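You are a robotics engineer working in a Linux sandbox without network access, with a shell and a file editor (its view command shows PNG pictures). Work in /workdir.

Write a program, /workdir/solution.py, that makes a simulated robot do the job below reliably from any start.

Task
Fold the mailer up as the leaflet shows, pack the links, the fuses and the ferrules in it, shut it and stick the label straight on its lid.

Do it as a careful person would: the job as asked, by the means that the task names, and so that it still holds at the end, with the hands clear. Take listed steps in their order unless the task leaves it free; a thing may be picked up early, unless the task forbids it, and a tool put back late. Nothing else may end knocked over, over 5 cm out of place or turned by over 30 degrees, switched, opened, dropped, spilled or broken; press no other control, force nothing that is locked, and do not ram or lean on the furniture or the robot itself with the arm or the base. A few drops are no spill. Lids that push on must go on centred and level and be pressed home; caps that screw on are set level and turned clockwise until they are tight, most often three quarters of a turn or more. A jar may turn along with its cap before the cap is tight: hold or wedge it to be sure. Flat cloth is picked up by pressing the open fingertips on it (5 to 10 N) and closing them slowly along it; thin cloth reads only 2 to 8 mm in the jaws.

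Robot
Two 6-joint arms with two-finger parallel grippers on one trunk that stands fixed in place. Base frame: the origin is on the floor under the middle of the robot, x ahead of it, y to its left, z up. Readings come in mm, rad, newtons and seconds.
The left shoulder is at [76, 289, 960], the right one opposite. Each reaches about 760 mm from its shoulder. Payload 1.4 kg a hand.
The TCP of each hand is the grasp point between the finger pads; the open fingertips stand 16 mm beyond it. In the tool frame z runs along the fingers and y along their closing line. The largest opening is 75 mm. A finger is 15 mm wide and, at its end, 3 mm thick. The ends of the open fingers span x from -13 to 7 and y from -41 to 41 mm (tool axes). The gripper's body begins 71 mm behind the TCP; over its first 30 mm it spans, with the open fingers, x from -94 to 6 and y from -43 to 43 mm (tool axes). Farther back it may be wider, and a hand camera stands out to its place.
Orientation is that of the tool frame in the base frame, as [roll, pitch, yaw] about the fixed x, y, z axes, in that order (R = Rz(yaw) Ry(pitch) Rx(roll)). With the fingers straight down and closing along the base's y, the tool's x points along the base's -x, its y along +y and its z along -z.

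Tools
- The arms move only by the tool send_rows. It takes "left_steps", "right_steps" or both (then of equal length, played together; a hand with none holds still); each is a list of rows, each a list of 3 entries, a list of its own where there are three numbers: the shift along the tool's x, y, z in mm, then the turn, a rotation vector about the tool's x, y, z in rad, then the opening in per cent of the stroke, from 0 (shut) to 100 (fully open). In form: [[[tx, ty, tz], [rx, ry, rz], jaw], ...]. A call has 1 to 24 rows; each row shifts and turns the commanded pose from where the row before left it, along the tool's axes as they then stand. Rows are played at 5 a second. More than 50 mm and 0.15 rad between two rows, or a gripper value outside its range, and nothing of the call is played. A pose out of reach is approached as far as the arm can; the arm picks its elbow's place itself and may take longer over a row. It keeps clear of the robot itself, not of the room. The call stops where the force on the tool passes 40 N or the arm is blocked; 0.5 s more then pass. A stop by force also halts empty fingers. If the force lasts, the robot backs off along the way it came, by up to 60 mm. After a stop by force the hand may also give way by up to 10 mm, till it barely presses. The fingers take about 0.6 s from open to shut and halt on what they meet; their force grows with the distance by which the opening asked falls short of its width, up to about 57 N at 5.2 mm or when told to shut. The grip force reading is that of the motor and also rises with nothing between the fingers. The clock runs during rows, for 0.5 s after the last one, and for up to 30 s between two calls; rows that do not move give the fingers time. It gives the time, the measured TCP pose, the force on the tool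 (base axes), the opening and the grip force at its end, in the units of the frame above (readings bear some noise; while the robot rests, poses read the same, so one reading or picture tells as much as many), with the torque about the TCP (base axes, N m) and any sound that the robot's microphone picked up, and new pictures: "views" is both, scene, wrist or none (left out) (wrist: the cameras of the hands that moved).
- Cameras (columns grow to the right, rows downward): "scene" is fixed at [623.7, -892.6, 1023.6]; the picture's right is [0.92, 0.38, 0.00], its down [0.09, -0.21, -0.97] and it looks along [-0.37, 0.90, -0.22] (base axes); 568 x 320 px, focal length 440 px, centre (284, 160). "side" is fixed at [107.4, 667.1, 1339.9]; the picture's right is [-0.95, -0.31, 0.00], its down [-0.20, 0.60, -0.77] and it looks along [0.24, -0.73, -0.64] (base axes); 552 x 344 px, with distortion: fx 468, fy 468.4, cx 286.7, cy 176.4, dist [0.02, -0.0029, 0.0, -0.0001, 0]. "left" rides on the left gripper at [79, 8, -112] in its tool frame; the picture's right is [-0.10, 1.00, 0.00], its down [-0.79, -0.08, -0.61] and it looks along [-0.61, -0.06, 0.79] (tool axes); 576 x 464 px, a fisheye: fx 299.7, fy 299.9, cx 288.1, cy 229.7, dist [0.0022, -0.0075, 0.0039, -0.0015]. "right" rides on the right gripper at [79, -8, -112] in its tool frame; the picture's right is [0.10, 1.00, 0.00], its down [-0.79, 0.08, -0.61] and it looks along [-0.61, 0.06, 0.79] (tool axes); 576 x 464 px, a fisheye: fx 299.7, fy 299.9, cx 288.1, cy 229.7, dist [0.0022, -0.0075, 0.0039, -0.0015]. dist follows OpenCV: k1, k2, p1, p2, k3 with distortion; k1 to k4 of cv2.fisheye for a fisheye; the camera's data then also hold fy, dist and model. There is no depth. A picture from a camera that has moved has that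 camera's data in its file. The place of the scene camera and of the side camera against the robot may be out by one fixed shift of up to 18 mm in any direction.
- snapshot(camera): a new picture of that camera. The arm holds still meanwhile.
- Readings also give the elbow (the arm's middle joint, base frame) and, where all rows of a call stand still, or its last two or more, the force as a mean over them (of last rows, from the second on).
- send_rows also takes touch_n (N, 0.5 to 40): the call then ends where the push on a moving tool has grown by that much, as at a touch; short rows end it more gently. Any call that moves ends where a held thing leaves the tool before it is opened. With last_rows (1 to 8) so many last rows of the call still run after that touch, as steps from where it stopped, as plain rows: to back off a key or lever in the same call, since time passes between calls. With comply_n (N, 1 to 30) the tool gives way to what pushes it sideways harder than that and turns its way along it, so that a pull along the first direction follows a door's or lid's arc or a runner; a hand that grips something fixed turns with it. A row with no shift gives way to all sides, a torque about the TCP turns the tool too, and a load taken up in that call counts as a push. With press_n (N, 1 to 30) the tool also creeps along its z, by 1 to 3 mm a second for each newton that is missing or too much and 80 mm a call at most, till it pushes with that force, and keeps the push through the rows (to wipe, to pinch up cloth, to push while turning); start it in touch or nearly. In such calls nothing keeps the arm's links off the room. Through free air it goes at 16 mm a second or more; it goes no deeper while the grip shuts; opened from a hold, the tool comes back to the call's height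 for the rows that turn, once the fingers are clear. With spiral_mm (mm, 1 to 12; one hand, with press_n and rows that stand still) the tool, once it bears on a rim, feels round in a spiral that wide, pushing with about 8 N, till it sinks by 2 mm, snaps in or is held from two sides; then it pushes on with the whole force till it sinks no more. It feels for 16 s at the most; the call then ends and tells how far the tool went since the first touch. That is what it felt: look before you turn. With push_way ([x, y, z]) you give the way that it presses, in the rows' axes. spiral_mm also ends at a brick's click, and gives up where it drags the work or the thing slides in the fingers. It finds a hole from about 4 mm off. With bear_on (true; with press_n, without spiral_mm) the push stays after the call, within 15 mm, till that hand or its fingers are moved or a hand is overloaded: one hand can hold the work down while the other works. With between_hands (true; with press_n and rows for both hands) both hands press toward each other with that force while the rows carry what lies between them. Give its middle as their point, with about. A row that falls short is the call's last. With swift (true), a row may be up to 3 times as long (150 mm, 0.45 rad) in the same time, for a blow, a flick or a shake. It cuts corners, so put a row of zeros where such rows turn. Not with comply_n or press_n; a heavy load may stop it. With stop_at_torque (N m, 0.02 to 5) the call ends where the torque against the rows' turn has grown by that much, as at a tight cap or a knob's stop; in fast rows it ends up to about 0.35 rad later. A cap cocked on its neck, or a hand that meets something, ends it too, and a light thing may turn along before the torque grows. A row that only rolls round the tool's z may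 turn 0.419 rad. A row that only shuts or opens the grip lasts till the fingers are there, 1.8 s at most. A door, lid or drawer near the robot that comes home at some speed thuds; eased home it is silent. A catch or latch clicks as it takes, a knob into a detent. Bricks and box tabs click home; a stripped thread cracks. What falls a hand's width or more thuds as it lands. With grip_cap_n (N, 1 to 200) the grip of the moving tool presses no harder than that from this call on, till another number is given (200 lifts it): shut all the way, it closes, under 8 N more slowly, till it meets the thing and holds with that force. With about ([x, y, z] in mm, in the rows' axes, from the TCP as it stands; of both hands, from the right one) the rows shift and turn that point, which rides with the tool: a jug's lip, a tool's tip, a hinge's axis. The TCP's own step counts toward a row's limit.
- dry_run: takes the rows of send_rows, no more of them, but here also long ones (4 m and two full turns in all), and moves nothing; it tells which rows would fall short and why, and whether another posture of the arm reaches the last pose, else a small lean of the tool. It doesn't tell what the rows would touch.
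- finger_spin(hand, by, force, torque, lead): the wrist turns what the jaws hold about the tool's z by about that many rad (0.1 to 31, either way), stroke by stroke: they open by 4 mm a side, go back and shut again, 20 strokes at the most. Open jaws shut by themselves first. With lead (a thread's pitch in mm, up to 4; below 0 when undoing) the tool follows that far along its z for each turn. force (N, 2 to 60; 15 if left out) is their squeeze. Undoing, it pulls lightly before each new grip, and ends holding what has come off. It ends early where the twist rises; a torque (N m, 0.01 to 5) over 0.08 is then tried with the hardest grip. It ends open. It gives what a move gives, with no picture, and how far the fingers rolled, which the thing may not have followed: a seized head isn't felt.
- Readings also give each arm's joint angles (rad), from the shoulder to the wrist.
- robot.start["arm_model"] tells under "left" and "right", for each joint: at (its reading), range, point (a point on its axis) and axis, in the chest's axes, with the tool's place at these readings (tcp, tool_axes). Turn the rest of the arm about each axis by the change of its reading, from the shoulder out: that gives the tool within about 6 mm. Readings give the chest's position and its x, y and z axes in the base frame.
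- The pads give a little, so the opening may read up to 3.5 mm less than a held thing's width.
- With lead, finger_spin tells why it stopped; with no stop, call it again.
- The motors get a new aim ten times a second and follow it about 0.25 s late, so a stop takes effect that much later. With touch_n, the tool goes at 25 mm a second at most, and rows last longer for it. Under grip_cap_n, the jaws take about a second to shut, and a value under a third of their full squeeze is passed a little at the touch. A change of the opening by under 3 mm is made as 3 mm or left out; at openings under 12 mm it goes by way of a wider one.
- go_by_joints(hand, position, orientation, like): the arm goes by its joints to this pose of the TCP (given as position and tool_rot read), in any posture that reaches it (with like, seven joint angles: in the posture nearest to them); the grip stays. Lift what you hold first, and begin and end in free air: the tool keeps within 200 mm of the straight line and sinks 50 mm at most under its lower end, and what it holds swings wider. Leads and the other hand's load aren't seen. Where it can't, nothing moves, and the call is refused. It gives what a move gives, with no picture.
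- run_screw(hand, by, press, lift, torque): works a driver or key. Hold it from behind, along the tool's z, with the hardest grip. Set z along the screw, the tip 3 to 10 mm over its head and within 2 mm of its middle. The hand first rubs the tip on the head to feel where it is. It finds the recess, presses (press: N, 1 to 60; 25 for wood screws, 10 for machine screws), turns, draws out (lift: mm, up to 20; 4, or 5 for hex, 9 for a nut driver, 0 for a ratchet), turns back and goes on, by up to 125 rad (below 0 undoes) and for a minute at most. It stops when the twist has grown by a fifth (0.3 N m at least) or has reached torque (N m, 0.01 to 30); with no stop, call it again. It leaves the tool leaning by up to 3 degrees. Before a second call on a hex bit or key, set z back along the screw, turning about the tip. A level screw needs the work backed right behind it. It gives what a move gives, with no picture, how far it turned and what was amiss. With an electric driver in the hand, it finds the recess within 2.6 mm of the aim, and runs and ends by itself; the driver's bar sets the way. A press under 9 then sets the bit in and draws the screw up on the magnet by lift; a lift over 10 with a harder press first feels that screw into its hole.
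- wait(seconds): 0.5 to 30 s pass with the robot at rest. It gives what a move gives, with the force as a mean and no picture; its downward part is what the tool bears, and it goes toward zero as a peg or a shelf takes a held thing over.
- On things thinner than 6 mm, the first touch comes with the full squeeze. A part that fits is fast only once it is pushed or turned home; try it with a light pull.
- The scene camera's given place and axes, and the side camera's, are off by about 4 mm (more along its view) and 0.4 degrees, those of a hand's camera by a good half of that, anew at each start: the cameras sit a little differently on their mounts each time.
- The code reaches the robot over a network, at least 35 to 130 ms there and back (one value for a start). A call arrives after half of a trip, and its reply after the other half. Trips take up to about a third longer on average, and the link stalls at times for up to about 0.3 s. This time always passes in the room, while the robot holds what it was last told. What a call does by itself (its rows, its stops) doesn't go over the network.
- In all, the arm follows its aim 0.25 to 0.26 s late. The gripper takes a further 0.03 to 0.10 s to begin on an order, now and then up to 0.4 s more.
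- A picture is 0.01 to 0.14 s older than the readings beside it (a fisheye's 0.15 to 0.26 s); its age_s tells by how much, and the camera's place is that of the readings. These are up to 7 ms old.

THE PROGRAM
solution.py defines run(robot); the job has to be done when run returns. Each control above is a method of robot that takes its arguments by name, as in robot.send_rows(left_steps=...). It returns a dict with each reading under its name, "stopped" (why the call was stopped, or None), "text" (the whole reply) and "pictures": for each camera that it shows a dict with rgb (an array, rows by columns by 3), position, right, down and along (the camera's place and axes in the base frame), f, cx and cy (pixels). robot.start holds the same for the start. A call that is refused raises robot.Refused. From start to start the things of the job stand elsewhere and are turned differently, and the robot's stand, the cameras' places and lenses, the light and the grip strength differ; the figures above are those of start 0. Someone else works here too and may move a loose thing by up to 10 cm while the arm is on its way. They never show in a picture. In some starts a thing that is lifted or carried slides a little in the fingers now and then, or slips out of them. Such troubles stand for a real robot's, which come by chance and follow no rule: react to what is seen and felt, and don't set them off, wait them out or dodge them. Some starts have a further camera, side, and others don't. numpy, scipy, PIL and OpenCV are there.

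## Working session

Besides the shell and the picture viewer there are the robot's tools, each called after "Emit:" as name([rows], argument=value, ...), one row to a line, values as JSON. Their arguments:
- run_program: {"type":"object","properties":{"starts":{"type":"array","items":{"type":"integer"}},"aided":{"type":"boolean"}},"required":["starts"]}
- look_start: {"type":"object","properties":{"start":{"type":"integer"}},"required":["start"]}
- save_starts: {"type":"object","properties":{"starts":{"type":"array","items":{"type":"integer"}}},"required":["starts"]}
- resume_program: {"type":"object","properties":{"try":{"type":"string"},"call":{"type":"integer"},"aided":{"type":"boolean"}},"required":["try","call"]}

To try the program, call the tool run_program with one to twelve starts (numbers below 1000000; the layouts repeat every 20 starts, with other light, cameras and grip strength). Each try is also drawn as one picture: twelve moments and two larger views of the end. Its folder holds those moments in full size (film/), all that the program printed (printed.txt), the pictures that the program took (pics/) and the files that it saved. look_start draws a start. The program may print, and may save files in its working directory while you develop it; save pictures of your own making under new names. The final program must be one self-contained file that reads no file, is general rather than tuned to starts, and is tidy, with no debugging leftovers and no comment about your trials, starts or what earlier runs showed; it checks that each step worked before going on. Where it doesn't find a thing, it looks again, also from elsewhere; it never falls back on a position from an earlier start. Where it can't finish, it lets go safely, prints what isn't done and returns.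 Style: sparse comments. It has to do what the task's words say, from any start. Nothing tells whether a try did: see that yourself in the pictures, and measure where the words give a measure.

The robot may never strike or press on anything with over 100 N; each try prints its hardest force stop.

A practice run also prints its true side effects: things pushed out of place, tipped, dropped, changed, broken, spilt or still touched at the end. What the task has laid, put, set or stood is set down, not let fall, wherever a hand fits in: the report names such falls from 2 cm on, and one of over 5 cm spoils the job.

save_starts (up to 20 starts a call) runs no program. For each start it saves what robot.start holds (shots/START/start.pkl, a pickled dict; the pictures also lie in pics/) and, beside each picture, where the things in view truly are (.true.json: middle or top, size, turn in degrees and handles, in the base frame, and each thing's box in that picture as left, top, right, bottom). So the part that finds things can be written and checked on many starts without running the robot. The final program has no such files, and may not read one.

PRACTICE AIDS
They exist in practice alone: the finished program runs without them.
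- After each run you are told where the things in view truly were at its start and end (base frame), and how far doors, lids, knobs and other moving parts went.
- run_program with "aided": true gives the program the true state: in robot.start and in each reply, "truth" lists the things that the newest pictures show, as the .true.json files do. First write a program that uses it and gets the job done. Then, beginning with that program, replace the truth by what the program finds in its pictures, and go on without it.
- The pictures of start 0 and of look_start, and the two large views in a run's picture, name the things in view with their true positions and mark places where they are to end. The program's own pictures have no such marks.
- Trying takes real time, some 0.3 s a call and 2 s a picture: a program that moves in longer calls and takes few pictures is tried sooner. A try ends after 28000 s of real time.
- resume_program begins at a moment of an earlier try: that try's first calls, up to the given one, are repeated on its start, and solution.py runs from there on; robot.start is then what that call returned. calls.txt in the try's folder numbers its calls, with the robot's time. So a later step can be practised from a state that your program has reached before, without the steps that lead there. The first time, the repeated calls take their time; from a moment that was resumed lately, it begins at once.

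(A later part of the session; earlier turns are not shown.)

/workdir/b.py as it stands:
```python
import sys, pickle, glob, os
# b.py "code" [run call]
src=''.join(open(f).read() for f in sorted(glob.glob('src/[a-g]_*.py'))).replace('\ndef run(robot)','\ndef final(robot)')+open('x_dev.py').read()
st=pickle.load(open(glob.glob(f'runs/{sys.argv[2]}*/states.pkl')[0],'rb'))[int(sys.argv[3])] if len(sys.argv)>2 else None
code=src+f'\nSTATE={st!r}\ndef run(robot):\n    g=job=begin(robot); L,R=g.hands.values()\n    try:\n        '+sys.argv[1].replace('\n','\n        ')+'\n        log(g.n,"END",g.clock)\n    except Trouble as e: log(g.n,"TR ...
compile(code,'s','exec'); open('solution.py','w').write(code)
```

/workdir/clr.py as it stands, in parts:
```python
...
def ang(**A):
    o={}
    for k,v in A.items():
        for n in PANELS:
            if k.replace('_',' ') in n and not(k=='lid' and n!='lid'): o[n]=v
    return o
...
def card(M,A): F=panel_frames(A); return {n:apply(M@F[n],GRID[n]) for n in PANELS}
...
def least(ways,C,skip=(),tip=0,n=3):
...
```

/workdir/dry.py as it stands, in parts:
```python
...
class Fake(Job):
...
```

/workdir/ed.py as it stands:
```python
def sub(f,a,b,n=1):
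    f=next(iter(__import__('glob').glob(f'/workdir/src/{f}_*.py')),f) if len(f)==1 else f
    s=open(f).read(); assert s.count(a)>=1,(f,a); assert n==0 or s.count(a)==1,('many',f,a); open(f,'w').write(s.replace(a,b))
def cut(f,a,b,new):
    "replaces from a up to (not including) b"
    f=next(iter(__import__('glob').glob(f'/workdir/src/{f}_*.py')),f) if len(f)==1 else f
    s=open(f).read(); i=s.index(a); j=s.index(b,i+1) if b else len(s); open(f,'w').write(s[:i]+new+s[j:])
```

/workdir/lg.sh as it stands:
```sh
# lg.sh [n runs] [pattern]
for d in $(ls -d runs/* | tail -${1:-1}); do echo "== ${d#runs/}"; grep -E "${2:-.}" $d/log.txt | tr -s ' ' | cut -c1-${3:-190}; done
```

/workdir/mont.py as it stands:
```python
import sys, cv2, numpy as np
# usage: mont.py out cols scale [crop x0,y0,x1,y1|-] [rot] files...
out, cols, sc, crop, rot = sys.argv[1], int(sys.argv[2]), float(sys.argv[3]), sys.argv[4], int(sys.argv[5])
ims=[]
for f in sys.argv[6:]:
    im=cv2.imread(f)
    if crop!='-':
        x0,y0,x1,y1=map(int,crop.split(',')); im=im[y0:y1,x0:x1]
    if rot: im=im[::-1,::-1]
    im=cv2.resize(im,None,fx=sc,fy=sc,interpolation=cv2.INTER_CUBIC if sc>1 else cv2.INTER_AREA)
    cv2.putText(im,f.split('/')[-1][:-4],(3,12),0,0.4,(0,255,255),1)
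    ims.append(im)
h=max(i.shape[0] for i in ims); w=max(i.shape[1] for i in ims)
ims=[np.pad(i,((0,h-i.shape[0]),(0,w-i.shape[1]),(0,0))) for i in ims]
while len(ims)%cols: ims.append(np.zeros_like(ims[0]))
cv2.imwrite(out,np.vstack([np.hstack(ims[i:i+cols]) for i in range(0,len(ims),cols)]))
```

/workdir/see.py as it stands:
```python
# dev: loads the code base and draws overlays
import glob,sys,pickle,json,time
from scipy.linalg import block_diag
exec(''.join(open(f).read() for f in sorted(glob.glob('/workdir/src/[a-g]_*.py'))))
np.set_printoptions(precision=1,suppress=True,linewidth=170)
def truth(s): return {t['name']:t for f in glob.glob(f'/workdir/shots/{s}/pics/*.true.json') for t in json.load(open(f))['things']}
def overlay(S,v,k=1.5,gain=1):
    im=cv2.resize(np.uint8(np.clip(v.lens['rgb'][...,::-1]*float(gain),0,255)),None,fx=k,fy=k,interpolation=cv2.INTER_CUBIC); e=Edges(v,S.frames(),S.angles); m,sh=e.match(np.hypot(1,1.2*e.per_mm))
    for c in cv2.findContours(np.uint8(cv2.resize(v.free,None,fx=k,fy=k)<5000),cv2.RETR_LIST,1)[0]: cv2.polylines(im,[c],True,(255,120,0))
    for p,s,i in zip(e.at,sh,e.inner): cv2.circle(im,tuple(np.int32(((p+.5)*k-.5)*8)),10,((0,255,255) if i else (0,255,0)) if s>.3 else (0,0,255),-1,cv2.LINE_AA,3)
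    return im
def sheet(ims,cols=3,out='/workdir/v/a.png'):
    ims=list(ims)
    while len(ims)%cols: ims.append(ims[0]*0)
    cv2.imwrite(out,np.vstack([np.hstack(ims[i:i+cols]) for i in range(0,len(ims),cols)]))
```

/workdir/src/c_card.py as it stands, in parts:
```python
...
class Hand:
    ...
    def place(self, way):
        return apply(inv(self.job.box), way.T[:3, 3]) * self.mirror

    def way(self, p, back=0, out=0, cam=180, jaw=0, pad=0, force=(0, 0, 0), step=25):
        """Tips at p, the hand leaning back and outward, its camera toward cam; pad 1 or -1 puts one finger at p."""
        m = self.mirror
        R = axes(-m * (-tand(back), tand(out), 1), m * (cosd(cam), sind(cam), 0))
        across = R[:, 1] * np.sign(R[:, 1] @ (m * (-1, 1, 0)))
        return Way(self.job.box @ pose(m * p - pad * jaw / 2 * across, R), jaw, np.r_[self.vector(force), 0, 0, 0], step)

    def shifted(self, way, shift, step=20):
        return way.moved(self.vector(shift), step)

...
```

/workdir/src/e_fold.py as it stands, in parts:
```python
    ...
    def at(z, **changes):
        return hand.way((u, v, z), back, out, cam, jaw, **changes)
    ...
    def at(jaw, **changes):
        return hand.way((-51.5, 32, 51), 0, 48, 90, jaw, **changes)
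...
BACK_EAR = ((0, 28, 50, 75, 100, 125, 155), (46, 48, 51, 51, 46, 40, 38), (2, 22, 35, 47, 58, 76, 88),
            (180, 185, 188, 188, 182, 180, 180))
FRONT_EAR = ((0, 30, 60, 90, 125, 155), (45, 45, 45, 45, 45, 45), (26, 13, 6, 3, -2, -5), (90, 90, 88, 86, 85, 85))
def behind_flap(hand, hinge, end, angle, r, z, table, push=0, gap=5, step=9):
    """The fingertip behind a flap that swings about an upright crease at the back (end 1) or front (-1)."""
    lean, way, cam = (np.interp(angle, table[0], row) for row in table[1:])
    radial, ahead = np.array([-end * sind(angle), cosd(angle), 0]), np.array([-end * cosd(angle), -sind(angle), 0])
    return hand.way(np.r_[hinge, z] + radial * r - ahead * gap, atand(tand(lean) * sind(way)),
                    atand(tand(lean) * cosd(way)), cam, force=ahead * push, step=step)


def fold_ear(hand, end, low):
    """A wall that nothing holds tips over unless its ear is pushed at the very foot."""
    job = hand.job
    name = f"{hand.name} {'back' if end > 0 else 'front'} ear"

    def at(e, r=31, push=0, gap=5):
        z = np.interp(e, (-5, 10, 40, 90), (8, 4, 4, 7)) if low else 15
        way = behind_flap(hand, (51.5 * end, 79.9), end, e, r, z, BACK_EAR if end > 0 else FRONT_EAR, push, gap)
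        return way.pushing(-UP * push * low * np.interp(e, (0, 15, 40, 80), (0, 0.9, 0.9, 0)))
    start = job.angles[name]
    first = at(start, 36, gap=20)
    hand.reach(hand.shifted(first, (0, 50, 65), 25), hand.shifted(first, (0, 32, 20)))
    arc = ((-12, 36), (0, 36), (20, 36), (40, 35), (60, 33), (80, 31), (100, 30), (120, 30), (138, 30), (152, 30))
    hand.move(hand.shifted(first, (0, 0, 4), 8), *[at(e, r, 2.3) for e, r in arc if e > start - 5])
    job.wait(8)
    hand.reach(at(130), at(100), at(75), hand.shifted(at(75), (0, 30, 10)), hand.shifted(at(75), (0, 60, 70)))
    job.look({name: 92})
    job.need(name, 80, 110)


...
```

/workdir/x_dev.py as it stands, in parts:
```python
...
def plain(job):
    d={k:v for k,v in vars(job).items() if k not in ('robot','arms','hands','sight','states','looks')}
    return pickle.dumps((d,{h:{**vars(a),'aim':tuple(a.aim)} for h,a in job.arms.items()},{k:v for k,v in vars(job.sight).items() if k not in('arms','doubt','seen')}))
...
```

Emit:
run_program(starts=[3,6,10,17], aided=true)

```text
start 3: the program ran to its end; ended at 538 s after 264 calls; force stops 0; side effects: mb fuses is still touched; picture: runs/102_start3/film.png
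truly, at the start (base frame, mm): mailer middle [246.0, 37.0, 721.0], turned -104.0 degrees; links middle [511.0, -176.0, 737.0], turned -8.0 degrees; mailer inside top [250.0, 36.0, 723.0], turned -104.0 degrees; fuses middle [501.0, -253.0, 737.0], turned -8.0 degrees; ferrules middle [490.0, -331.0, 737.0], turned -8.0 degrees; label middle [377.0, 401.0, 795.0], turned -88.0 degrees; mailer left back ear middle [354.0, 115.0, 721.0], turned to 0.0 degrees (shut 90.0, open 0.0); mailer left outer wall middle [275.0, 152.0, 721.0], turned to -0.0 degrees (shut 90.0, open 0.0); mailer left wall top middle [285.0, 190.0, 721.0], turned to -0.0 degrees (shut 90.0, open 0.0); mailer back wall middle [330.0, 15.0, 721.0], turned to -0.0 degrees (shut 90.0, open 0.0); mailer left inner wall middle [294.0, 226.0, 721.0], turned to -0.0 degrees (shut 90.0, open 0.0); mailer left lid wing middle [436.0, 89.0, 721.0], turned to 0.0 degrees (shut 90.0, open 0.0); mailer left front ear middle [188.0, 157.0, 721.0], turned to -0.0 degrees (shut 90.0, open 0.0); mailer lid middle [413.0, -6.0, 721.0], turned to -0.0 degrees (shut 90.0, open 0.0); mailer front wall middle [162.0, 58.0, 721.0], turned to 0.0 degrees (shut 90.0, open 0.0); mailer right back ear middle [303.0, -84.0, 721.0], turned to 0.0 degrees (shut 90.0, open 0.0)
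truly, at the end (base frame, mm): mailer middle [393.0, -4.0, 721.0], turned -89.0 degrees; links middle [396.0, -7.0, 731.0], turned 2.0 degrees; mailer inside top [397.0, -4.0, 723.0], turned -89.0 degrees; fuses middle [502.0, -220.0, 737.0], turned -7.0 degrees; ferrules middle [491.0, -330.0, 737.0], turned -8.0 degrees; label middle [377.0, 401.0, 795.0], turned -88.0 degrees; spares board middle [493.0, -252.0, 724.0], turned -98.0 degrees; mailer left lid wing middle [444.0, 95.0, 842.0], turned to -1.1 degrees (shut 90.0, open 0.0); mailer left wall top middle [391.0, 76.0, 792.0], turned to 94.2 degrees (shut 90.0, open 0.0); mailer right lid wing middle [450.0, -101.0, 842.0], turned to -3.3 degrees (shut 90.0, open 0.0); mailer left outer wall middle [391.0, 80.0, 757.0], turned to 89.6 degrees (shut 90.0, open 0.0); mailer right back ear middle [424.0, -83.0, 756.0], turned to 89.5 degrees (shut 90.0, open 0.0); mailer left inner wall middle [391.0, 72.0, 757.0], turned to 85.2 degrees (shut 90.0, open 0.0); mailer left back ear middle [420.0, 77.0, 756.0], turned to 89.5 degrees (shut 90.0, open 0.0); mailer right outer wall middle [395.0, -87.0, 757.0], turned to 89.6 degrees (shut 90.0, open 0.0); mailer right wall top middle [395.0, -84.0, 792.0], turned to 94.3 degrees (shut 90.0, open 0.0)
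truly, parts that move: mailer left back ear turns from 90 (shut) to 0 (open) degrees: 0 at the start, -45.8 to 152.7 on the way, 89.5 at the end; mailer left outer wall turns from 90 (shut) to 0 (open) degrees: -0 at the start, -0 to 90.4 on the way, 89.6 at the end; mailer left wall top turns from 90 (shut) to 0 (open) degrees: -0 at the start, -1.2 to 94.9 on the way, 94.2 at the end; mailer back wall turns from 90 (shut) to 0 (open) degrees: -0 at the start, -0.5 to 153.1 on the way, 89.5 at the end; mailer left inner wall turns from 90 (shut) to 0 (open) degrees: -0 at the start, -0 to 123 on the way, 85.2 at the end; mailer left lid wing turns from 90 (shut) to 0 (open) degrees: 0 at the start, -1.1 to 0 on the way, -1.1 at the end; mailer left front ear turns from 90 (shut) to 0 (open) degrees: -0 at the start, -31 to 172 on the way, 89.5 at the end; mailer lid turns from 90 (shut) to 0 (open) degrees: -0 at the start, -9.1 to 7.6 on the way, -1.2 at the end

start 6: the program ran to its end; ended at 378 s after 192 calls; force stops 0; side effects: mb box front is still touched; picture: runs/102_start6/film.png
truly, at the start (base frame, mm): mailer middle [301.0, 89.0, 721.0], turned -88.0 degrees; links middle [503.0, -129.0, 737.0], turned -11.0 degrees; mailer inside top [305.0, 89.0, 723.0], turned -88.0 degrees; fuses middle [489.0, -206.0, 737.0], turned -11.0 degrees; ferrules middle [475.0, -282.0, 737.0], turned -11.0 degrees; label middle [403.0, 416.0, 795.0], turned -91.0 degrees; mailer left back ear middle [383.0, 194.0, 721.0], turned to 0.0 degrees (shut 90.0, open 0.0); mailer left outer wall middle [297.0, 208.0, 721.0], turned to -0.0 degrees (shut 90.0, open 0.0); mailer left wall top middle [296.0, 247.0, 721.0], turned to -0.0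 degrees (shut 90.0, open 0.0); mailer back wall middle [388.0, 92.0, 721.0], turned to -0.0 degrees (shut 90.0, open 0.0); mailer left inner wall middle [295.0, 285.0, 721.0], turned to -0.0 degrees (shut 90.0, open 0.0); mailer left lid wing middle [469.0, 192.0, 721.0], turned to 0.0 degrees (shut 90.0, open 0.0); mailer left front ear middle [212.0, 189.0, 721.0], turned to -0.0 degrees (shut 90.0, open 0.0); mailer lid middle [473.0, 94.0, 721.0], turned to -0.0 degrees (shut 90.0, open 0.0); mailer front wall middle [214.0, 87.0, 721.0], turned to 0.0 degrees (shut 90.0, open 0.0); mailer right back ear middle [389.0, -11.0, 721.0], turned to 0.0 degrees (shut 90.0, open 0.0)
truly, at the end (base frame, mm): mailer middle [381.0, 7.0, 722.0], turned -96.0 degrees; links middle [500.0, -128.0, 737.0], turned -7.0 degrees; mailer inside top [385.0, 6.0, 723.0], turned -96.0 degrees; fuses middle [489.0, -206.0, 737.0], turned -11.0 degrees; ferrules middle [475.0, -282.0, 737.0], turned -11.0 degrees; label middle [403.0, 416.0, 795.0], turned -91.0 degrees; mailer front wall middle [330.0, 12.0, 757.0], turned to 90.8 degrees (shut 90.0, open 0.0); mailer right front ear middle [345.0, -70.0, 755.0], turned to 89.5 degrees (shut 90.0, open 0.0); mailer right wall top middle [373.0, -73.0, 792.0], turned to 93.6 degrees (shut 90.0, open 0.0); mailer right inner wall middle [374.0, -69.0, 757.0], turned to 85.8 degrees (shut 90.0, open 0.0); mailer right outer wall middle [373.0, -76.0, 757.0], turned to 89.6 degrees (shut 90.0, open 0.0); mailer left lid wing middle [441.0, 99.0, 842.0], turned to 10.9 degrees (shut 90.0, open 0.0); mailer right back ear middle [403.0, -76.0, 756.0], turned to 89.5 degrees (shut 90.0, open 0.0); mailer left wall top middle [397.0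, 164.0, 722.0], turned to 1.0 degrees (shut 90.0, open 0.0); mailer left inner wall middle [400.0, 202.0, 723.0], turned to 0.8 degrees (shut 90.0, open 0.0); mailer left front ear middle [334.0, 114.0, 756.0], turned to -17.3 degrees (shut 90.0, open 0.0)
truly, parts that move: mailer left back ear turns from 90 (shut) to 0 (open) degrees: 0 at the start, -54.2 to 138.3 on the way, 138.3 at the end; mailer left outer wall turns from 90 (shut) to 0 (open) degrees: -0 at the start, -0 to 0.3 on the way, 0 at the end; mailer left wall top turns from 90 (shut) to 0 (open) degrees: -0 at the start, -0.1 to 1.1 on the way, 1 at the end; mailer back wall turns from 90 (shut) to 0 (open) degrees: -0 at the start, -4.1 to 155.6 on the way, 87.4 at the end; mailer left inner wall turns from 90 (shut) to 0 (open) degrees: -0 at the start, -0 to 1.2 on the way, 0.8 at the end; mailer left lid wing turns from 90 (shut) to 0 (open) degrees: 0 at the start, 0 to 10.9 on the way, 10.9 at the end; mailer left front ear turns from 90 (shut) to 0 (open) degrees: -0 at the start, -38.2 to -0 on the way, -17.3 at the end; mailer lid turns from 90 (shut) to 0 (open) degrees: -0 at the start, -10.8 to 7.3 on the way, -0.2 at the end

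start 10: the program ran to its end; ended at 229 s after 121 calls; force stops 0; side effects: mb box front is still touched; picture: runs/102_start10/film.png
truly, at the start (base frame, mm): mailer middle [333.0, 52.0, 721.0], turned -58.0 degrees; links middle [489.0, -227.0, 737.0], turned 0.0 degrees; mailer inside top [336.0, 54.0, 723.0], turned -58.0 degrees; fuses middle [489.0, -305.0, 737.0], turned 0.0 degrees; ferrules middle [488.0, -383.0, 737.0], turned 0.0 degrees; label middle [377.0, 363.0, 795.0], turned -90.0 degrees; mailer back wall middle [407.0, 98.0, 721.0], turned to -0.0 degrees (shut 90.0, open 0.0); mailer left outer wall middle [270.0, 153.0, 721.0], turned to -0.0 degrees (shut 90.0, open 0.0); mailer left back ear middle [351.0, 184.0, 721.0], turned to 0.0 degrees (shut 90.0, open 0.0); mailer front wall middle [259.0, 6.0, 721.0], turned to 0.0 degrees (shut 90.0, open 0.0); mailer left front ear middle [206.0, 94.0, 721.0], turned to -0.0 degrees (shut 90.0, open 0.0); mailer left wall top middle [249.0, 186.0, 721.0], turned to -0.0 degrees (shut 90.0, open 0.0); mailer right outer wall middle [396.0, -49.0, 721.0], turned to -0.0 degrees (shut 90.0, open 0.0); mailer right back ear middle [459.0, 10.0, 721.0], turned to 0.0 degrees (shut 90.0, open 0.0); mailer left inner wall middle [229.0, 218.0, 721.0], turned to -0.0 degrees (shut 90.0, open 0.0); mailer lid middle [479.0, 143.0, 721.0], turned to -0.0 degrees (shut 90.0, open 0.0)
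truly, at the end (base frame, mm): mailer middle [380.0, -1.0, 722.0], turned -90.0 degrees; links middle [489.0, -243.0, 737.0], turned 3.0 degrees; mailer inside top [384.0, -1.0, 723.0], turned -90.0 degrees; fuses middle [493.0, -320.0, 737.0], turned 3.0 degrees; ferrules middle [496.0, -398.0, 737.0], turned 2.0 degrees; label middle [377.0, 363.0, 795.0], turned -90.0 degrees; mailer front wall middle [329.0, -1.0, 757.0], turned to 89.9 degrees (shut 90.0, open 0.0); mailer left front ear middle [322.0, 101.0, 756.0], turned to -16.5 degrees (shut 90.0, open 0.0); mailer right wall top middle [380.0, -159.0, 722.0], turned to -0.0 degrees (shut 90.0, open 0.0); mailer right inner wall middle [381.0, -197.0, 722.0], turned to 0.4 degrees (shut 90.0, open 0.0); mailer right outer wall middle [380.0, -120.0, 722.0], turned to 0.0 degrees (shut 90.0, open 0.0); mailer right lid wing middle [455.0, -98.0, 839.0], turned to -7.5 degrees (shut 90.0, open 0.0); mailer right back ear middle [448.0, -101.0, 753.0], turned to -27.6 degrees (shut 90.0, open 0.0); mailer right front ear middle [322.0, -103.0, 756.0], turned to -16.5 degrees (shut 90.0, open 0.0); mailer left outer wall middle [380.0, 118.0, 722.0], turned to 0.0 degrees (shut 90.0, open 0.0); mailer back wall middle [438.0, -1.0, 757.0], turned to 80.1 degrees (shut 90.0, open 0.0)
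truly, parts that move: mailer back wall turns from 90 (shut) to 0 (open) degrees: -0 at the start, -0.2 to 155.6 on the way, 80.1 at the end; mailer left outer wall turns from 90 (shut) to 0 (open) degrees: -0 at the start, -0 to 0.1 on the way, 0 at the end; mailer left back ear turns from 90 (shut) to 0 (open) degrees: 0 at the start, -53.2 to 50.9 on the way, -26.4 at the end; mailer front wall turns from 90 (shut) to 0 (open) degrees: 0 at the start, 0 to 151.1 on the way, 89.9 at the end; mailer left front ear turns from 90 (shut) to 0 (open) degrees: -0 at the start, -36.8 to -0 on the way, -16.5 at the end; mailer left wall top turns from 90 (shut) to 0 (open) degrees: -0 at the start, -0.1 to 1.1 on the way, -0.1 at the end; mailer right outer wall turns from 90 (shut) to 0 (open) degrees: -0 at the start, -2.1 to 5.7 on the way, 0 at the end; mailer right back ear turns from 90 (shut) to 0 (open) degrees: 0 at the start, -55.4 to 0.5 on the way, -27.6 at the end

start 17: the program ran to its end; ended at 363 s after 168 calls; force stops 0; side effects: mb box front is still touched; picture: runs/102_start17/film.png
truly, at the start (base frame, mm): mailer middle [381.0, 100.0, 721.0], turned -63.0 degrees; links middle [594.0, -335.0, 737.0], turned -93.0 degrees; mailer inside top [385.0, 102.0, 723.0], turned -63.0 degrees; fuses middle [517.0, -331.0, 737.0], turned -93.0 degrees; ferrules middle [439.0, -327.0, 737.0], turned -93.0 degrees; label middle [446.0, 469.0, 795.0], turned -91.0 degrees; mailer front wall middle [304.0, 60.0, 721.0], turned to 0.0 degrees (shut 90.0, open 0.0); mailer left front ear middle [258.0, 152.0, 721.0], turned to -0.0 degrees (shut 90.0, open 0.0); mailer left outer wall middle [326.0, 205.0, 721.0], turned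 to -0.0 degrees (shut 90.0, open 0.0); mailer right front ear middle [352.0, -31.0, 721.0], turned to -0.0 degrees (shut 90.0, open 0.0); mailer left wall top middle [309.0, 240.0, 721.0], turned to -0.0 degrees (shut 90.0, open 0.0); mailer back wall middle [459.0, 140.0, 721.0], turned to -0.0 degrees (shut 90.0, open 0.0); mailer left back ear middle [410.0, 230.0, 721.0], turned to 0.0 degrees (shut 90.0, open 0.0); mailer right outer wall middle [436.0, -6.0, 721.0], turned to -0.0 degrees (shut 90.0, open 0.0); mailer left inner wall middle [291.0, 274.0, 721.0], turned to -0.0 degrees (shut 90.0, open 0.0); mailer right back ear middle [504.0, 48.0, 721.0], turned to 0.0 degrees (shut 90.0, open 0.0)
truly, at the end (base frame, mm): mailer middle [382.0, -1.0, 722.0], turned -89.0 degrees; links middle [594.0, -335.0, 737.0], turned -93.0 degrees; mailer inside top [386.0, -1.0, 723.0], turned -89.0 degrees; fuses middle [517.0, -331.0, 737.0], turned -93.0 degrees; ferrules middle [439.0, -327.0, 737.0], turned -93.0 degrees; label middle [446.0, 469.0, 795.0], turned -91.0 degrees; mailer right front ear middle [354.0, -81.0, 756.0], turned to 89.5 degrees (shut 90.0, open 0.0); mailer front wall middle [330.0, -2.0, 757.0], turned to 89.3 degrees (shut 90.0, open 0.0); mailer right wall top middle [383.0, -81.0, 793.0], turned to 89.5 degrees (shut 90.0, open 0.0); mailer right inner wall middle [383.0, -77.0, 758.0], turned to 90.0 degrees (shut 90.0, open 0.0); mailer right outer wall middle [383.0, -84.0, 757.0], turned to 89.6 degrees (shut 90.0, open 0.0); mailer left lid wing middle [436.0, 98.0, 842.0], turned to -1.1 degrees (shut 90.0, open 0.0); mailer right back ear middle [412.0, -81.0, 756.0], turned to 89.4 degrees (shut 90.0, open 0.0); mailer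 left wall top middle [379.0, 157.0, 722.0], turned to -0.1 degrees (shut 90.0, open 0.0); mailer left inner wall middle [379.0, 195.0, 722.0], turned to 0.1 degrees (shut 90.0, open 0.0); mailer left back ear middle [443.0, 100.0, 755.0], turned to -26.7 degrees (shut 90.0, open 0.0)
truly, parts that move: mailer front wall turns from 90 (shut) to 0 (open) degrees: 0 at the start, 0 to 151.9 on the way, 89.3 at the end; mailer left front ear turns from 90 (shut) to 0 (open) degrees: -0 at the start, -39.8 to -0 on the way, -18 at the end; mailer left outer wall turns from 90 (shut) to 0 (open) degrees: -0 at the start, -0 to 0.3 on the way, 0.1 at the end; mailer right front ear turns from 90 (shut) to 0 (open) degrees: -0 at the start, -39.8 to 169.3 on the way, 89.5 at the end; mailer left wall top turns from 90 (shut) to 0 (open) degrees: -0 at the start, -0.1 to 0.8 on the way, -0.1 at the end; mailer back wall turns from 90 (shut) to 0 (open) degrees: -0 at the start, -0.6 to 155.8 on the way, 85.9 at the end; mailer left back ear turns from 90 (shut) to 0 (open) degrees: 0 at the start, -53.8 to 54.2 on the way, -26.7 at the end; mailer right outer wall turns from 90 (shut) to 0 (open) degrees: -0 at the start, -2.6 to 90.4 on the way, 89.6 at the end
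```

```bash
cd /workdir; ./lg.sh 4 | grep -vE "look \| e-?[0-4],-?[0-4],-?[01]$"
```

```text
== 102_start10
12 surveyed box333,52,32,0 gauge -1,2,0,0,0,0 li0,-1 fu-1,0 fe0,-1 la0,1
12 drag t=0
 20 look box331,8,15,0 links@87,-276,16,-13,0 fuses@69,-352,16,-13,0 ferrules@52,-428,16,-13,0 | e-1,-1,1
 24 look box331,0,9,0 links@114,-263,16,-5,0 fuses@107,-341,16,-5,0 ferrules@100,-419,16,-5,0 | e-2,-1,0
29 crease_walls l t=0
 42 look LbackE=21 | e-2,-2,0 LbackE-2(28)
 56 look front=27 LbackE=44 | e-2,0,0 front+1(40)? LbackE+1(8)
 65 look back=29 LbackE=23 | e-4,-1,0 back-3(67) LbackE-1(14)
66 raise_back_wall l t=0
 77 look box328,-1,8,0 back=92 LbackE=-26 RbackE=-27 Rwing=-8 | e0,-2,0 back-1(62)? LbackE+1(15) RbackE+2(12) Rwing+6!
78 drag t=0
 86 look box374,-2,1,0 | e-2,-1,0
 90 look box377,-1,0,0 | e-2,-1,0
97 raise_front_wall l t=162
 108 look front=89 back=89 LfrontE=-16 RfrontE=-16 | e0,-1,0 front-1(101)? LfrontE+1(17) RfrontE+1(17)
109 fold_sides t=0
109 grip_front_wall l t=0
113 fold_ear r 1 True t=208
 120 look box380,-1,0,0 back=80 links@109,-242,16,3,0 | e-4,-1,0 RbackE+5(9)
121 TROUBLE the right back ear stands at -23 degrees
== 102_start17
12 surveyed box381,100,27,0 gauge 2,0,0,0,0,0 li-29,30 fu-3,1 fe-3,1 la2,2
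12 drag t=0
 20 look box366,5,9,0 | e-2,2,0
25 crease_walls l t=0
 38 look LbackE=24 | e-2,0,0 LbackE-2(30)
 52 look front=27 LbackE=44 | e-1,1,0 front+0(33)? LbackE+1(11)
 61 look back=28 LbackE=25 | e-3,0,-1 back-2(89) LbackE-6(19)
62 raise_back_wall l t=0
 73 look box361,5,10,0 back=102 LbackE=-26 RbackE=-28 | e1,1,0 back-9(73)? LbackE+0(16) RbackE+1(12)?
74 drag t=0
 82 look box373,-2,1,0 | e-2,2,0
89 raise_front_wall l t=164
 100 look front=89 back=89 LfrontE=-18 RfrontE=-18 Rwing=-3 | e1,1,-1 front-1(93)? LfrontE+1(10) RfrontE+1(13)
101 fold_sides t=0
101 grip_front_wall l t=0
105 fold_ear r 1 True t=212
 112 look box377,-1,1,0 back=76 RbackE=96 | e-2,1,0 RbackE-0(16)
113 fold_ear r -1 False t=0
 119 look RfrontE=100 | e-1,1,0 RfrontE-4(9)
120 trim_back_wall r t=0
 125 look back=89 | e-1,1,0 back-0(127)
127 stand_side r t=271
 135 look Rinner=25 | e-1,1,0 Rinner-0(35)
 141 look Router=84 Rtop=10 Rinner=50 | e-2,1,0 Router-2(45) Rtop+10(1)! Rinner-10(25)!
142 roll_side r t=0
144 latch_side r t=305
 ! 145 stopped in row 3 (right hand): the held thing left the tool; the commanded pose is now the measured one
 ! 147 heard: click
 151 look RfrontE=90 RbackE=89 Router=90 Rtop=90 Rinner=90 | e-1,1,0 RfrontE+11! RbackE+8! Router-1(68) Rtop-4(22) Rinner+3(12)
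155 grip_front_wall r t=330
158 slide r t=338
160 fold_ear l 1 False t=342
 167 look box382,-1,1,0 back=86 | e-2,-1,0 LbackE+2(10)
168 TROUBLE the left back ear stands at -25 degrees
== 102_start3
14 surveyed box246,37,-14,0 gauge -4,2,0,0,0,0 li4,19 fu-1,37 fe3,1 la-2,7
14 drag t=0
 22 look box303,57,4,0 | e-2,3,0
 26 look box307,59,6,0 | e-1,4,0
35 crease_walls l t=0
 48 look LbackE=22 | e-6,2,0 LbackE+0(28)
 62 look front=27 LbackE=44 | e-5,1,0 front+1(31)? LbackE-1(7)
 71 look back=28 LbackE=23 | e-10,2,-1 back-3(39)? LbackE-0(9) PLACE!
72 raise_back_wall l t=0
 83 look back=90 LbackE=-19 RbackE=-21 Rwing=-3 | e-5,0,0 back-1(80)? LbackE+0(20) RbackE+1(19)
84 drag t=0
 87 look | e-6,1,0
 92 look box374,58,1,0 | e-5,1,1
 96 look box383,58,0,0 | e-5,0,1
 100 look | e-5,0,1
103 raise_front_wall l t=177
 114 look front=88 back=86 LfrontE=-14 RfrontE=-14 | e-3,1,0 front-1(81)? LfrontE+2(15) RfrontE+1(13)
115 fold_sides t=0
115 grip_front_wall l t=0
119 fold_ear r 1 True t=225
 126 look back=74 RbackE=99 | e-3,1,0 RbackE-2(17)
127 fold_ear r -1 False t=0
 133 look RfrontE=100 | e-3,1,0 RfrontE-4(3)
134 trim_back_wall r t=0
 139 look back=90 | e-3,1,0 back+0(142)
 145 look back=83 | e-3,1,0 back-0(109)
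 151 look back=86 | e-3,1,0 back-0(136)
153 stand_side r t=301
 161 look Rinner=24 | e-4,2,0 Rinner-0(29)
 167 look Router=88 Rtop=9 Rinner=44 | e-4,3,0 Router-0(35) Rtop+5(10) Rinner-8(16)!
168 roll_side r t=0
 ! 170 stopped in row 12 (right hand): the held thing left the tool; the commanded pose is now the measured one
 ! 172 stopped in row 4 (right hand): the held thing left the tool; the commanded pose is now the measured one
174 latch_side r t=341
 ! 175 heard: click
 179 look RfrontE=90 RbackE=89 Rtop=94 Rinner=85 | e-4,1,0 RfrontE+11! RbackE+10! Router+1(63) Rtop-9(26)! Rinner+10(19)!
183 grip_front_wall r t=362
186 slide r t=371
 189 look box386,8,1,0 back=89 | e-4,-1,-1
192 fold_ear l 1 False t=379
 199 look box388,5,0,0 back=85 LbackE=91 | e-6,-1,0 LbackE-2(9)
200 fold_ear l -1 False t=0
 206 look back=89 LfrontE=103 | e-5,-1,0 LfrontE-3(5)
208 stand_side l t=426
 216 look Linner=24 | e-6,0,0 Linner-3(29) RbackE-5
 222 look Louter=85 Ltop=10 Linner=48 | e-6,0,0 Louter-1(39) Ltop+6(1)! Linner-7(13)! RbackE-6
223 roll_side l t=0
 ! 225 stopped in row 15 (left hand): the held thing left the tool; the commanded pose is now the measured one
227 latch_side l t=463
 ! 229 heard: click
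 233 look LfrontE=90 Louter=90 Ltop=94 Linner=85 | e-6,1,-1 LfrontE+13! Louter-0(62) Ltop-1(11) Linner+7(6)! RbackE-7!
235 slide r t=484
 238 look box393,-3,1,0 | e-4,0,0
242 pack_all t=494
242 pack r links t=494
256 pack r fuses t=523
264 TROUBLE the fuses are not between the fingers
== 102_start6
12 surveyed box301,89,2,0 gauge 2,-1,0,0,0,0 li3,19 fu0,2 fe2,1 la-1,0
12 drag t=0
 20 look box305,42,5,0 | e0,2,1
 24 look box305,33,8,0 | e1,2,0
29 crease_walls l t=0
 42 look box308,36,8,0 LbackE=22 | e0,-2,0 LbackE-2(28)
 56 look front=28 LbackE=42 | e2,1,1 front+2(31)? LbackE+2(9)
 65 look back=29 LbackE=24 | e-2,-1,0 back-3(41)? LbackE-9(13)!
66 raise_back_wall l t=0
 77 look box311,35,7,0 back=92 LbackE=-26 RbackE=-26 | e5,1,0 back-1(63)? LbackE+1(16) RbackE+1(16)?
78 drag t=0
 86 look box365,33,1,0 | e4,1,0
 90 look box369,33,0,0 | e3,0,0
97 raise_front_wall l t=162
 108 look front=89 back=88 LfrontE=-17 RfrontE=-17 | e6,1,0 front-1(99)? LfrontE+1(18) RfrontE+1(16)
109 fold_sides t=0
109 grip_front_wall l t=0
113 fold_ear r 1 True t=209
 120 look box378,35,1,0 back=76 RbackE=95 links@119,-165,16,-8,0 | e5,2,0 RbackE+0(15)
121 fold_ear r -1 False t=0
 127 look RfrontE=100 | e5,2,0 RfrontE-1(5)
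128 trim_back_wall r t=0
 133 look back=90 | e5,2,0 back-0(136)
 139 look back=83 Rwing=-4 | e5,2,0 back-0(113)
 145 look back=88 | e5,2,0 back-0(140)
147 stand_side r t=283
 155 look Rinner=24 | e4,1,0 Rinner-1(21)
 161 look Router=84 Rtop=11 Rinner=52 | e4,1,0 Router-2(44) Rtop+11(2)! Rinner-12(25)!
162 roll_side r t=0
 ! 164 stopped in row 15 (right hand): the held thing left the tool; the commanded pose is now the measured one
166 latch_side r t=319
 ! 167 heard: click
 171 look RfrontE=89 RbackE=89 Router=90 Rtop=94 Rinner=85 | e4,1,0 RfrontE+10! RbackE+6 Router-0(93) Rtop-9(27)! Rinner+10(19)!
175 grip_front_wall r t=341
178 slide r t=349
 181 look box373,14,0,0 | e5,-1,0 RbackE+6!
184 fold_ear l 1 False t=356
 191 look box381,7,-6,0 LbackE=138 Lwing=11 | e4,-4,1 LbackE-59(8)? Lwing-11!
192 TROUBLE the left back ear stands at 79 degrees
```

```bash
cd /workdir && cat >> x_dev.py <<'E'
def stepwise(g,film='both'):
    "every way a call of its own, with pictures"
    g.film=film; g.loud=1; old=g.move
    def move(paths,*a,**k):
        if len(paths)>1 or g.depth: return old(paths,*a,**k)
        (h,W),=paths.items()
        for w in W: old({h:[w]},*a,**k)
    g.move=move
E
sed -i "s/if k not in ('robot','arms','hands','sight','states','looks')/if k not in ('robot','arms','hands','sight','states','looks','move')/" x_dev.py
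cat > t.py <<'E'
from dry import *
g=Fake(10); g.sight.place=np.array([378,0,0.]); L,R=g.hands.values()
for start,back in ((-26,89),(-19,89),(-26,85)):
  C=clr.card(g.box,clr.ang(front_wall=89,back_wall=back,back_ear=start,front_ear=-16))
  first=behind_flap(R,(51.5,79.9),1,start,36,8,BACK_EAR,0,20)
  for w in (R.way((20,200,130),5,40),R.shifted(first,(0,50,65)),R.shifted(first,(0,32,20)),R.shifted(first,(0,16,12)),R.shifted(first,(0,0,4))): print(R.place(w),clr.least({RIGHT:w},C,n=4))
  a,b=R.shifted(first,(0,50,65)),R.shifted(first,(0,32,20))
  print()
E
./r t.py; python3 b.py "stepwise(g); fold_ear(R,1,True)" 102_start10 113
```

```text
[ 20. 200. 130.] Rfinger/Rwing:66 Rpalm/Rwing:122 rslab:127 Rneck/Rwing:143
[ 85.3 153.5  73. ] Rfinger/Rback ear:36 Rpalm/Rwing:60 Rneck/Rwing:97 rtable:98
[ 85.3 135.5  28. ] Rfinger/Rback ear:12 Rpalm/Rwing:41 rtable:53 Rneck/Rwing:81
[ 85.3 119.5  20. ] Rfinger/Rback ear:5 Rpalm/Rwing:29 rtable:45 Rneck/Rwing:70
[ 85.3 103.5  12. ] Rfinger/Rback ear:4 Rpalm/Rwing:24 rtable:37 Rneck/Rwing:61

[ 20. 200. 130.] Rfinger/Rwing:66 Rpalm/Rwing:122 rslab:127 Rneck/Rwing:143
[ 82.1 157.4  73. ] Rfinger/Rback ear:38 Rpalm/Rwing:62 rtable:98 Rneck/Rwing:99
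[ 82.1 139.4  28. ] Rfinger/Rback ear:14 Rpalm/Rwing:42 rtable:53 Rneck/Rwing:82
[ 82.1 123.4  20. ] Rfinger/Rback ear:7 Rpalm/Rwing:30 rtable:45 Rneck/Rwing:70
[ 82.1 107.4  12. ] Rfinger/Rback ear:6 Rpalm/Rwing:23 rtable:37 Rneck/Rwing:61

[ 20. 200. 130.] Rfinger/Rwing:69 Rpalm/Rwing:123 rslab:127 Rneck/Rwing:144
[ 85.3 153.5  73. ] Rfinger/Rback ear:37 Rpalm/Rwing:57 Rneck/Rwing:93 rtable:98
[ 85.3 135.5  28. ] Rfinger/Rback ear:11 Rpalm/Rwing:37 rtable:53 Rneck/Rwing:76
[ 85.3 119.5  20. ] Rfinger/Rback ear:3 Rpalm/Rwing:23 rtable:45 Rneck/Rwing:64
[ 85.3 103.5  12. ] Rfinger/Rback ear:1 Rpalm/Rwing:17 rtable:37 Rneck/Rwing:55
```

Emit:
resume_program(try="102_start10", call=113, aided=true)

```text
start 10: the program ran to its end; ended at 237 s after 22 calls; force stops 0; side effects: mb box front is still touched; picture: runs/103_start10/film.png
truly, at the start (base frame, mm): mailer middle [333.0, 52.0, 721.0], turned -58.0 degrees; links middle [489.0, -227.0, 737.0], turned 0.0 degrees; mailer inside top [336.0, 54.0, 723.0], turned -58.0 degrees; fuses middle [489.0, -305.0, 737.0], turned 0.0 degrees; ferrules middle [488.0, -383.0, 737.0], turned 0.0 degrees; label middle [377.0, 363.0, 795.0], turned -90.0 degrees; mailer back wall middle [407.0, 98.0, 721.0], turned to -0.0 degrees (shut 90.0, open 0.0); mailer left outer wall middle [270.0, 153.0, 721.0], turned to -0.0 degrees (shut 90.0, open 0.0); mailer left back ear middle [351.0, 184.0, 721.0], turned to 0.0 degrees (shut 90.0, open 0.0); mailer front wall middle [259.0, 6.0, 721.0], turned to 0.0 degrees (shut 90.0, open 0.0); mailer left front ear middle [206.0, 94.0, 721.0], turned to -0.0 degrees (shut 90.0, open 0.0); mailer left wall top middle [249.0, 186.0, 721.0], turned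 to -0.0 degrees (shut 90.0, open 0.0); mailer right outer wall middle [396.0, -49.0, 721.0], turned to -0.0 degrees (shut 90.0, open 0.0); mailer right back ear middle [459.0, 10.0, 721.0], turned to 0.0 degrees (shut 90.0, open 0.0); mailer left inner wall middle [229.0, 218.0, 721.0], turned to -0.0 degrees (shut 90.0, open 0.0); mailer lid middle [479.0, 143.0, 721.0], turned to -0.0 degrees (shut 90.0, open 0.0)
truly, at the end (base frame, mm): mailer middle [380.0, -1.0, 722.0], turned -90.0 degrees; links middle [489.0, -243.0, 737.0], turned 3.0 degrees; mailer inside top [384.0, -1.0, 723.0], turned -90.0 degrees; fuses middle [492.0, -320.0, 737.0], turned 3.0 degrees; ferrules middle [496.0, -398.0, 737.0], turned 3.0 degrees; label middle [377.0, 363.0, 795.0], turned -90.0 degrees; mailer front wall middle [328.0, -1.0, 757.0], turned to 89.9 degrees (shut 90.0, open 0.0); mailer left front ear middle [322.0, 101.0, 756.0], turned to -16.5 degrees (shut 90.0, open 0.0); mailer right wall top middle [380.0, -159.0, 722.0], turned to -0.0 degrees (shut 90.0, open 0.0); mailer right inner wall middle [380.0, -197.0, 722.0], turned to 0.4 degrees (shut 90.0, open 0.0); mailer right outer wall middle [380.0, -120.0, 722.0], turned to 0.0 degrees (shut 90.0, open 0.0); mailer right lid wing middle [459.0, -99.0, 839.0], turned to -7.5 degrees (shut 90.0, open 0.0); mailer right back ear middle [416.0, -77.0, 759.0], turned to 98.7 degrees (shut 90.0, open 0.0); mailer right front ear middle [322.0, -103.0, 756.0], turned to -16.5 degrees (shut 90.0, open 0.0); mailer left outer wall middle [380.0, 118.0, 722.0], turned to 0.0 degrees (shut 90.0, open 0.0); mailer back wall middle [439.0, -1.0, 756.0], turned to 78.3 degrees (shut 90.0, open 0.0)
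truly, parts that move: mailer back wall turns from 90 (shut) to 0 (open) degrees: -0 at the start, -0.2 to 155.6 on the way, 78.3 at the end; mailer left outer wall turns from 90 (shut) to 0 (open) degrees: -0 at the start, -0 to 0.1 on the way, 0 at the end; mailer left back ear turns from 90 (shut) to 0 (open) degrees: 0 at the start, -53.2 to 50.9 on the way, -26.4 at the end; mailer front wall turns from 90 (shut) to 0 (open) degrees: 0 at the start, 0 to 151.1 on the way, 89.9 at the end; mailer left front ear turns from 90 (shut) to 0 (open) degrees: -0 at the start, -36.8 to -0 on the way, -16.5 at the end; mailer left wall top turns from 90 (shut) to 0 (open) degrees: -0 at the start, -0.1 to 1.1 on the way, -0.1 at the end; mailer right outer wall turns from 90 (shut) to 0 (open) degrees: -0 at the start, -2.1 to 5.7 on the way, 0 at the end; mailer right back ear turns from 90 (shut) to 0 (open) degrees: 0 at the start, -55.4 to 165.8 on the way, 98.7 at the end
```

```bash
cd /workdir && ./lg.sh; ls runs/103*/pics | grep png | tr '\n' ' '
```

```text
== 103_start10
113 fold_ear r 1 True t=208
 114 fold_ear r e-1,0,1 F-5,0,1 w0 box380,-1,0,0 links@109,-242,16,3,0
 115 fold_ear r e0,1,0 F0,0,1 w0 
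 116 fold_ear r e0,0,-1 F-1,0,2 w0 
 117 fold_ear r e-9,-1,-3 F6,0,-3 w0 RbackE=13
 118 fold_ear r e-8,-1,-2 F4,0,-1 w0 RbackE=22
 119 fold_ear r e-1,-1,0 F4,-1,0 w0 RbackE=30
 120 fold_ear r e1,-1,2 F2,-2,0 w0 RbackE=47
 121 fold_ear r e2,-2,2 F1,-2,-2 w0 back=86 RbackE=65
 122 fold_ear r e2,-4,2 F1,-1,-4 w0 RbackE=85
 123 fold_ear r e3,-5,3 F-2,-2,-3 w0 RbackE=103
 124 fold_ear r e5,-3,3 F0,-3,-2 w0 back=82 RbackE=122
 125 fold_ear r e8,-7,4 F-3,-3,2 w0 back=79 RbackE=151
 126 fold_ear r e9,-9,6 F-2,-2,3 w0 RbackE=165
 128 fold_ear r e2,-2,1 F2,2,-2 w0 RbackE=130
 129 fold_ear r e1,-2,2 F0,0,5 w0 RbackE=99
 130 fold_ear r e0,-2,2 F0,0,2 w0 
 131 fold_ear r e-2,4,-5 F1,2,-1 w0 
 132 fold_ear r e-1,0,-1 F-1,2,-2 w0 
 134 look | e-4,-1,0 RbackE-0(15)
135 END 0
140_right.png 140_scene.png 141_right.png 141_scene.png 142_right.png 142_scene.png 143_right.png 143_scene.png 144_right.png 144_scene.png 145_right.png 145_scene.png 146_right.png 146_scene.png 147_right.png 147_scene.png 148_right.png 148_scene.png 149_right.png 149_scene.png 150_right.png 150_scene.png 151_right.png 151_scene.png 152_right.png 152_scene.png 154_right.png 154_scene.png 155_right.png 155_scene.png 156_right.png 156_scene.png 157_right.png 157_scene.png 158_right.png 158_scene.png 159_left.png 160_right.png 161_scene.png 
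```

```bash
cd /workdir && P=runs/103_start10/pics; python3 mont.py v/a.png 3 0.8 - 0 $P/14{2,3,5}_right.png && python3 mont.py v/b.png 3 2 190,40,420,250 0 $P/14{2,3,5}_scene.png && python3 -c "
import cv2,numpy as np
a,b=cv2.imread('v/a.png'),cv2.imread('v/b.png'); w=min(a.shape[1],b.shape[1]); cv2.imwrite('v/a.png',np.vstack([a[:,:w],b[:,:w]]))"
```

```text
(no output)
```

View /workdir/v/a.png

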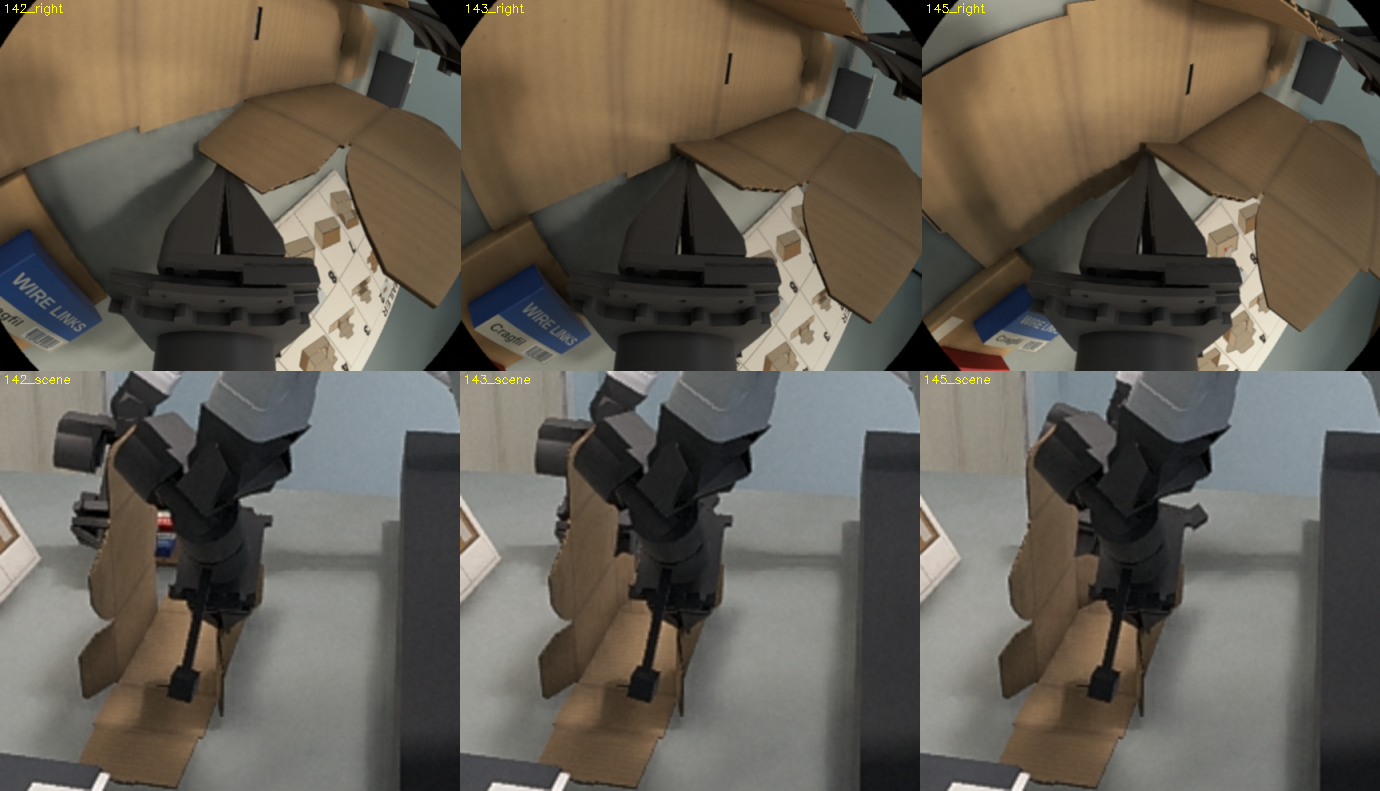

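```bash
cd /workdir && python3 - <<'E'
from ed import *
sub('e','first = at(start, 36, gap=20)','first = at(start, 38, gap=22 - 0.3 * min(start, 0))')
E
cat > t.py <<'E'
from dry import *
g=Fake(10); g.sight.place=np.array([378,0,0.]); L,R=g.hands.values()
for end,start,tab,z in ((1,-27,BACK_EAR,8),(1,-27,BACK_EAR,15),(-1,-17,FRONT_EAR,15)):
  C=clr.card(g.box,clr.ang(front_wall=89,back_wall=87,back_ear=start if end>0 else 95,front_ear=-17))
  first=behind_flap(R,(51.5*end,79.9),end,start,38,z,tab,0,22-.3*start)
  for w in (R.shifted(first,(0,32,20)),R.shifted(first,(0,16,12)),R.shifted(first,(0,0,4))): print(R.place(w),clr.least({RIGHT:w},C,n=3))
for e in (0,20,40,60,80,100,120,138,152):
  C=clr.card(g.box,clr.ang(front_wall=89,back_wall=89,back_ear=e,front_ear=-17)); print(e,clr.least({RIGHT:behind_flap(R,(51.5,79.9),1,e,np.interp(e,(20,100),(36,30)),15,BACK_EAR)},C,n=4))
E
./r t.py; python3 b.py "stepwise(g,'wrist'); fold_ear(L,1,False)" 102_start6 184
```

```text
[ 95.6 132.1  28. ] Rfinger/Rback ear:16 Rpalm/Rwing:42 rtable:53
[ 95.6 116.1  20. ] Rfinger/Rback ear:13 Rpalm/Rwing:33 rtable:45
[ 95.6 100.1  12. ] Rfinger/Rback ear:12 Rpalm/Rwing:29 rtable:37
[ 95.6 132.1  35. ] Rfinger/Rback ear:16 Rpalm/Rwing:41 rtable:60
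[ 95.6 116.1  27. ] Rfinger/Rback ear:13 Rpalm/Rwing:32 rtable:52
[ 95.6 100.1  19. ] Rfinger/Rback ear:12 Rpalm/Rwing:29 rtable:44
[-88.5 140.3  35. ] rslab:-6 Rfinger/Rfront ear:23 rjoint:23
[-88.5 124.3  27. ] rslab:-6 Rfinger/Rfront ear:18 rjoint:28
[-88.5 108.3  19. ] rslab:-6 Rfinger/Rfront ear:20 rjoint:34
0 Rfinger/Rback ear:-3 Rpalm/Rwing:17 rtable:40 Rneck/Rwing:50
20 Rfinger/Rback ear:-2 Rpalm/Rwing:19 rtable:39 Rneck/Rwing:43
40 Rfinger/Rback ear:-2 Rpalm/Rwing:20 rtable:37 Rneck/Rwing:43
60 Rfinger/Rback ear:-1 Rpalm/Rwing:8 rtable:35 Rcamera/Rfront ear:40
80 Rfinger/Rback ear:0 Rpalm/Rwing:4 rtable:36 Rcamera/Rfront ear:37
100 Rfinger/Rback ear:1 Rpalm/Rwing:9 Rcamera/Rfront ear:34 Rneck/Rwing:39
120 Rfinger/Rback ear:1 Rpalm/lid:11 Rmotor/tuck:30 Rcamera/Rfront ear:34
138 Rfinger/Rwing:-1 Rpalm/Rwing:6 Rmotor/tuck:22 Rcamera/front:34
152 Rfinger/lid:-7 Rpalm/Rwing:-1 Rmotor/tuck:14 Rneck/lid:28
```

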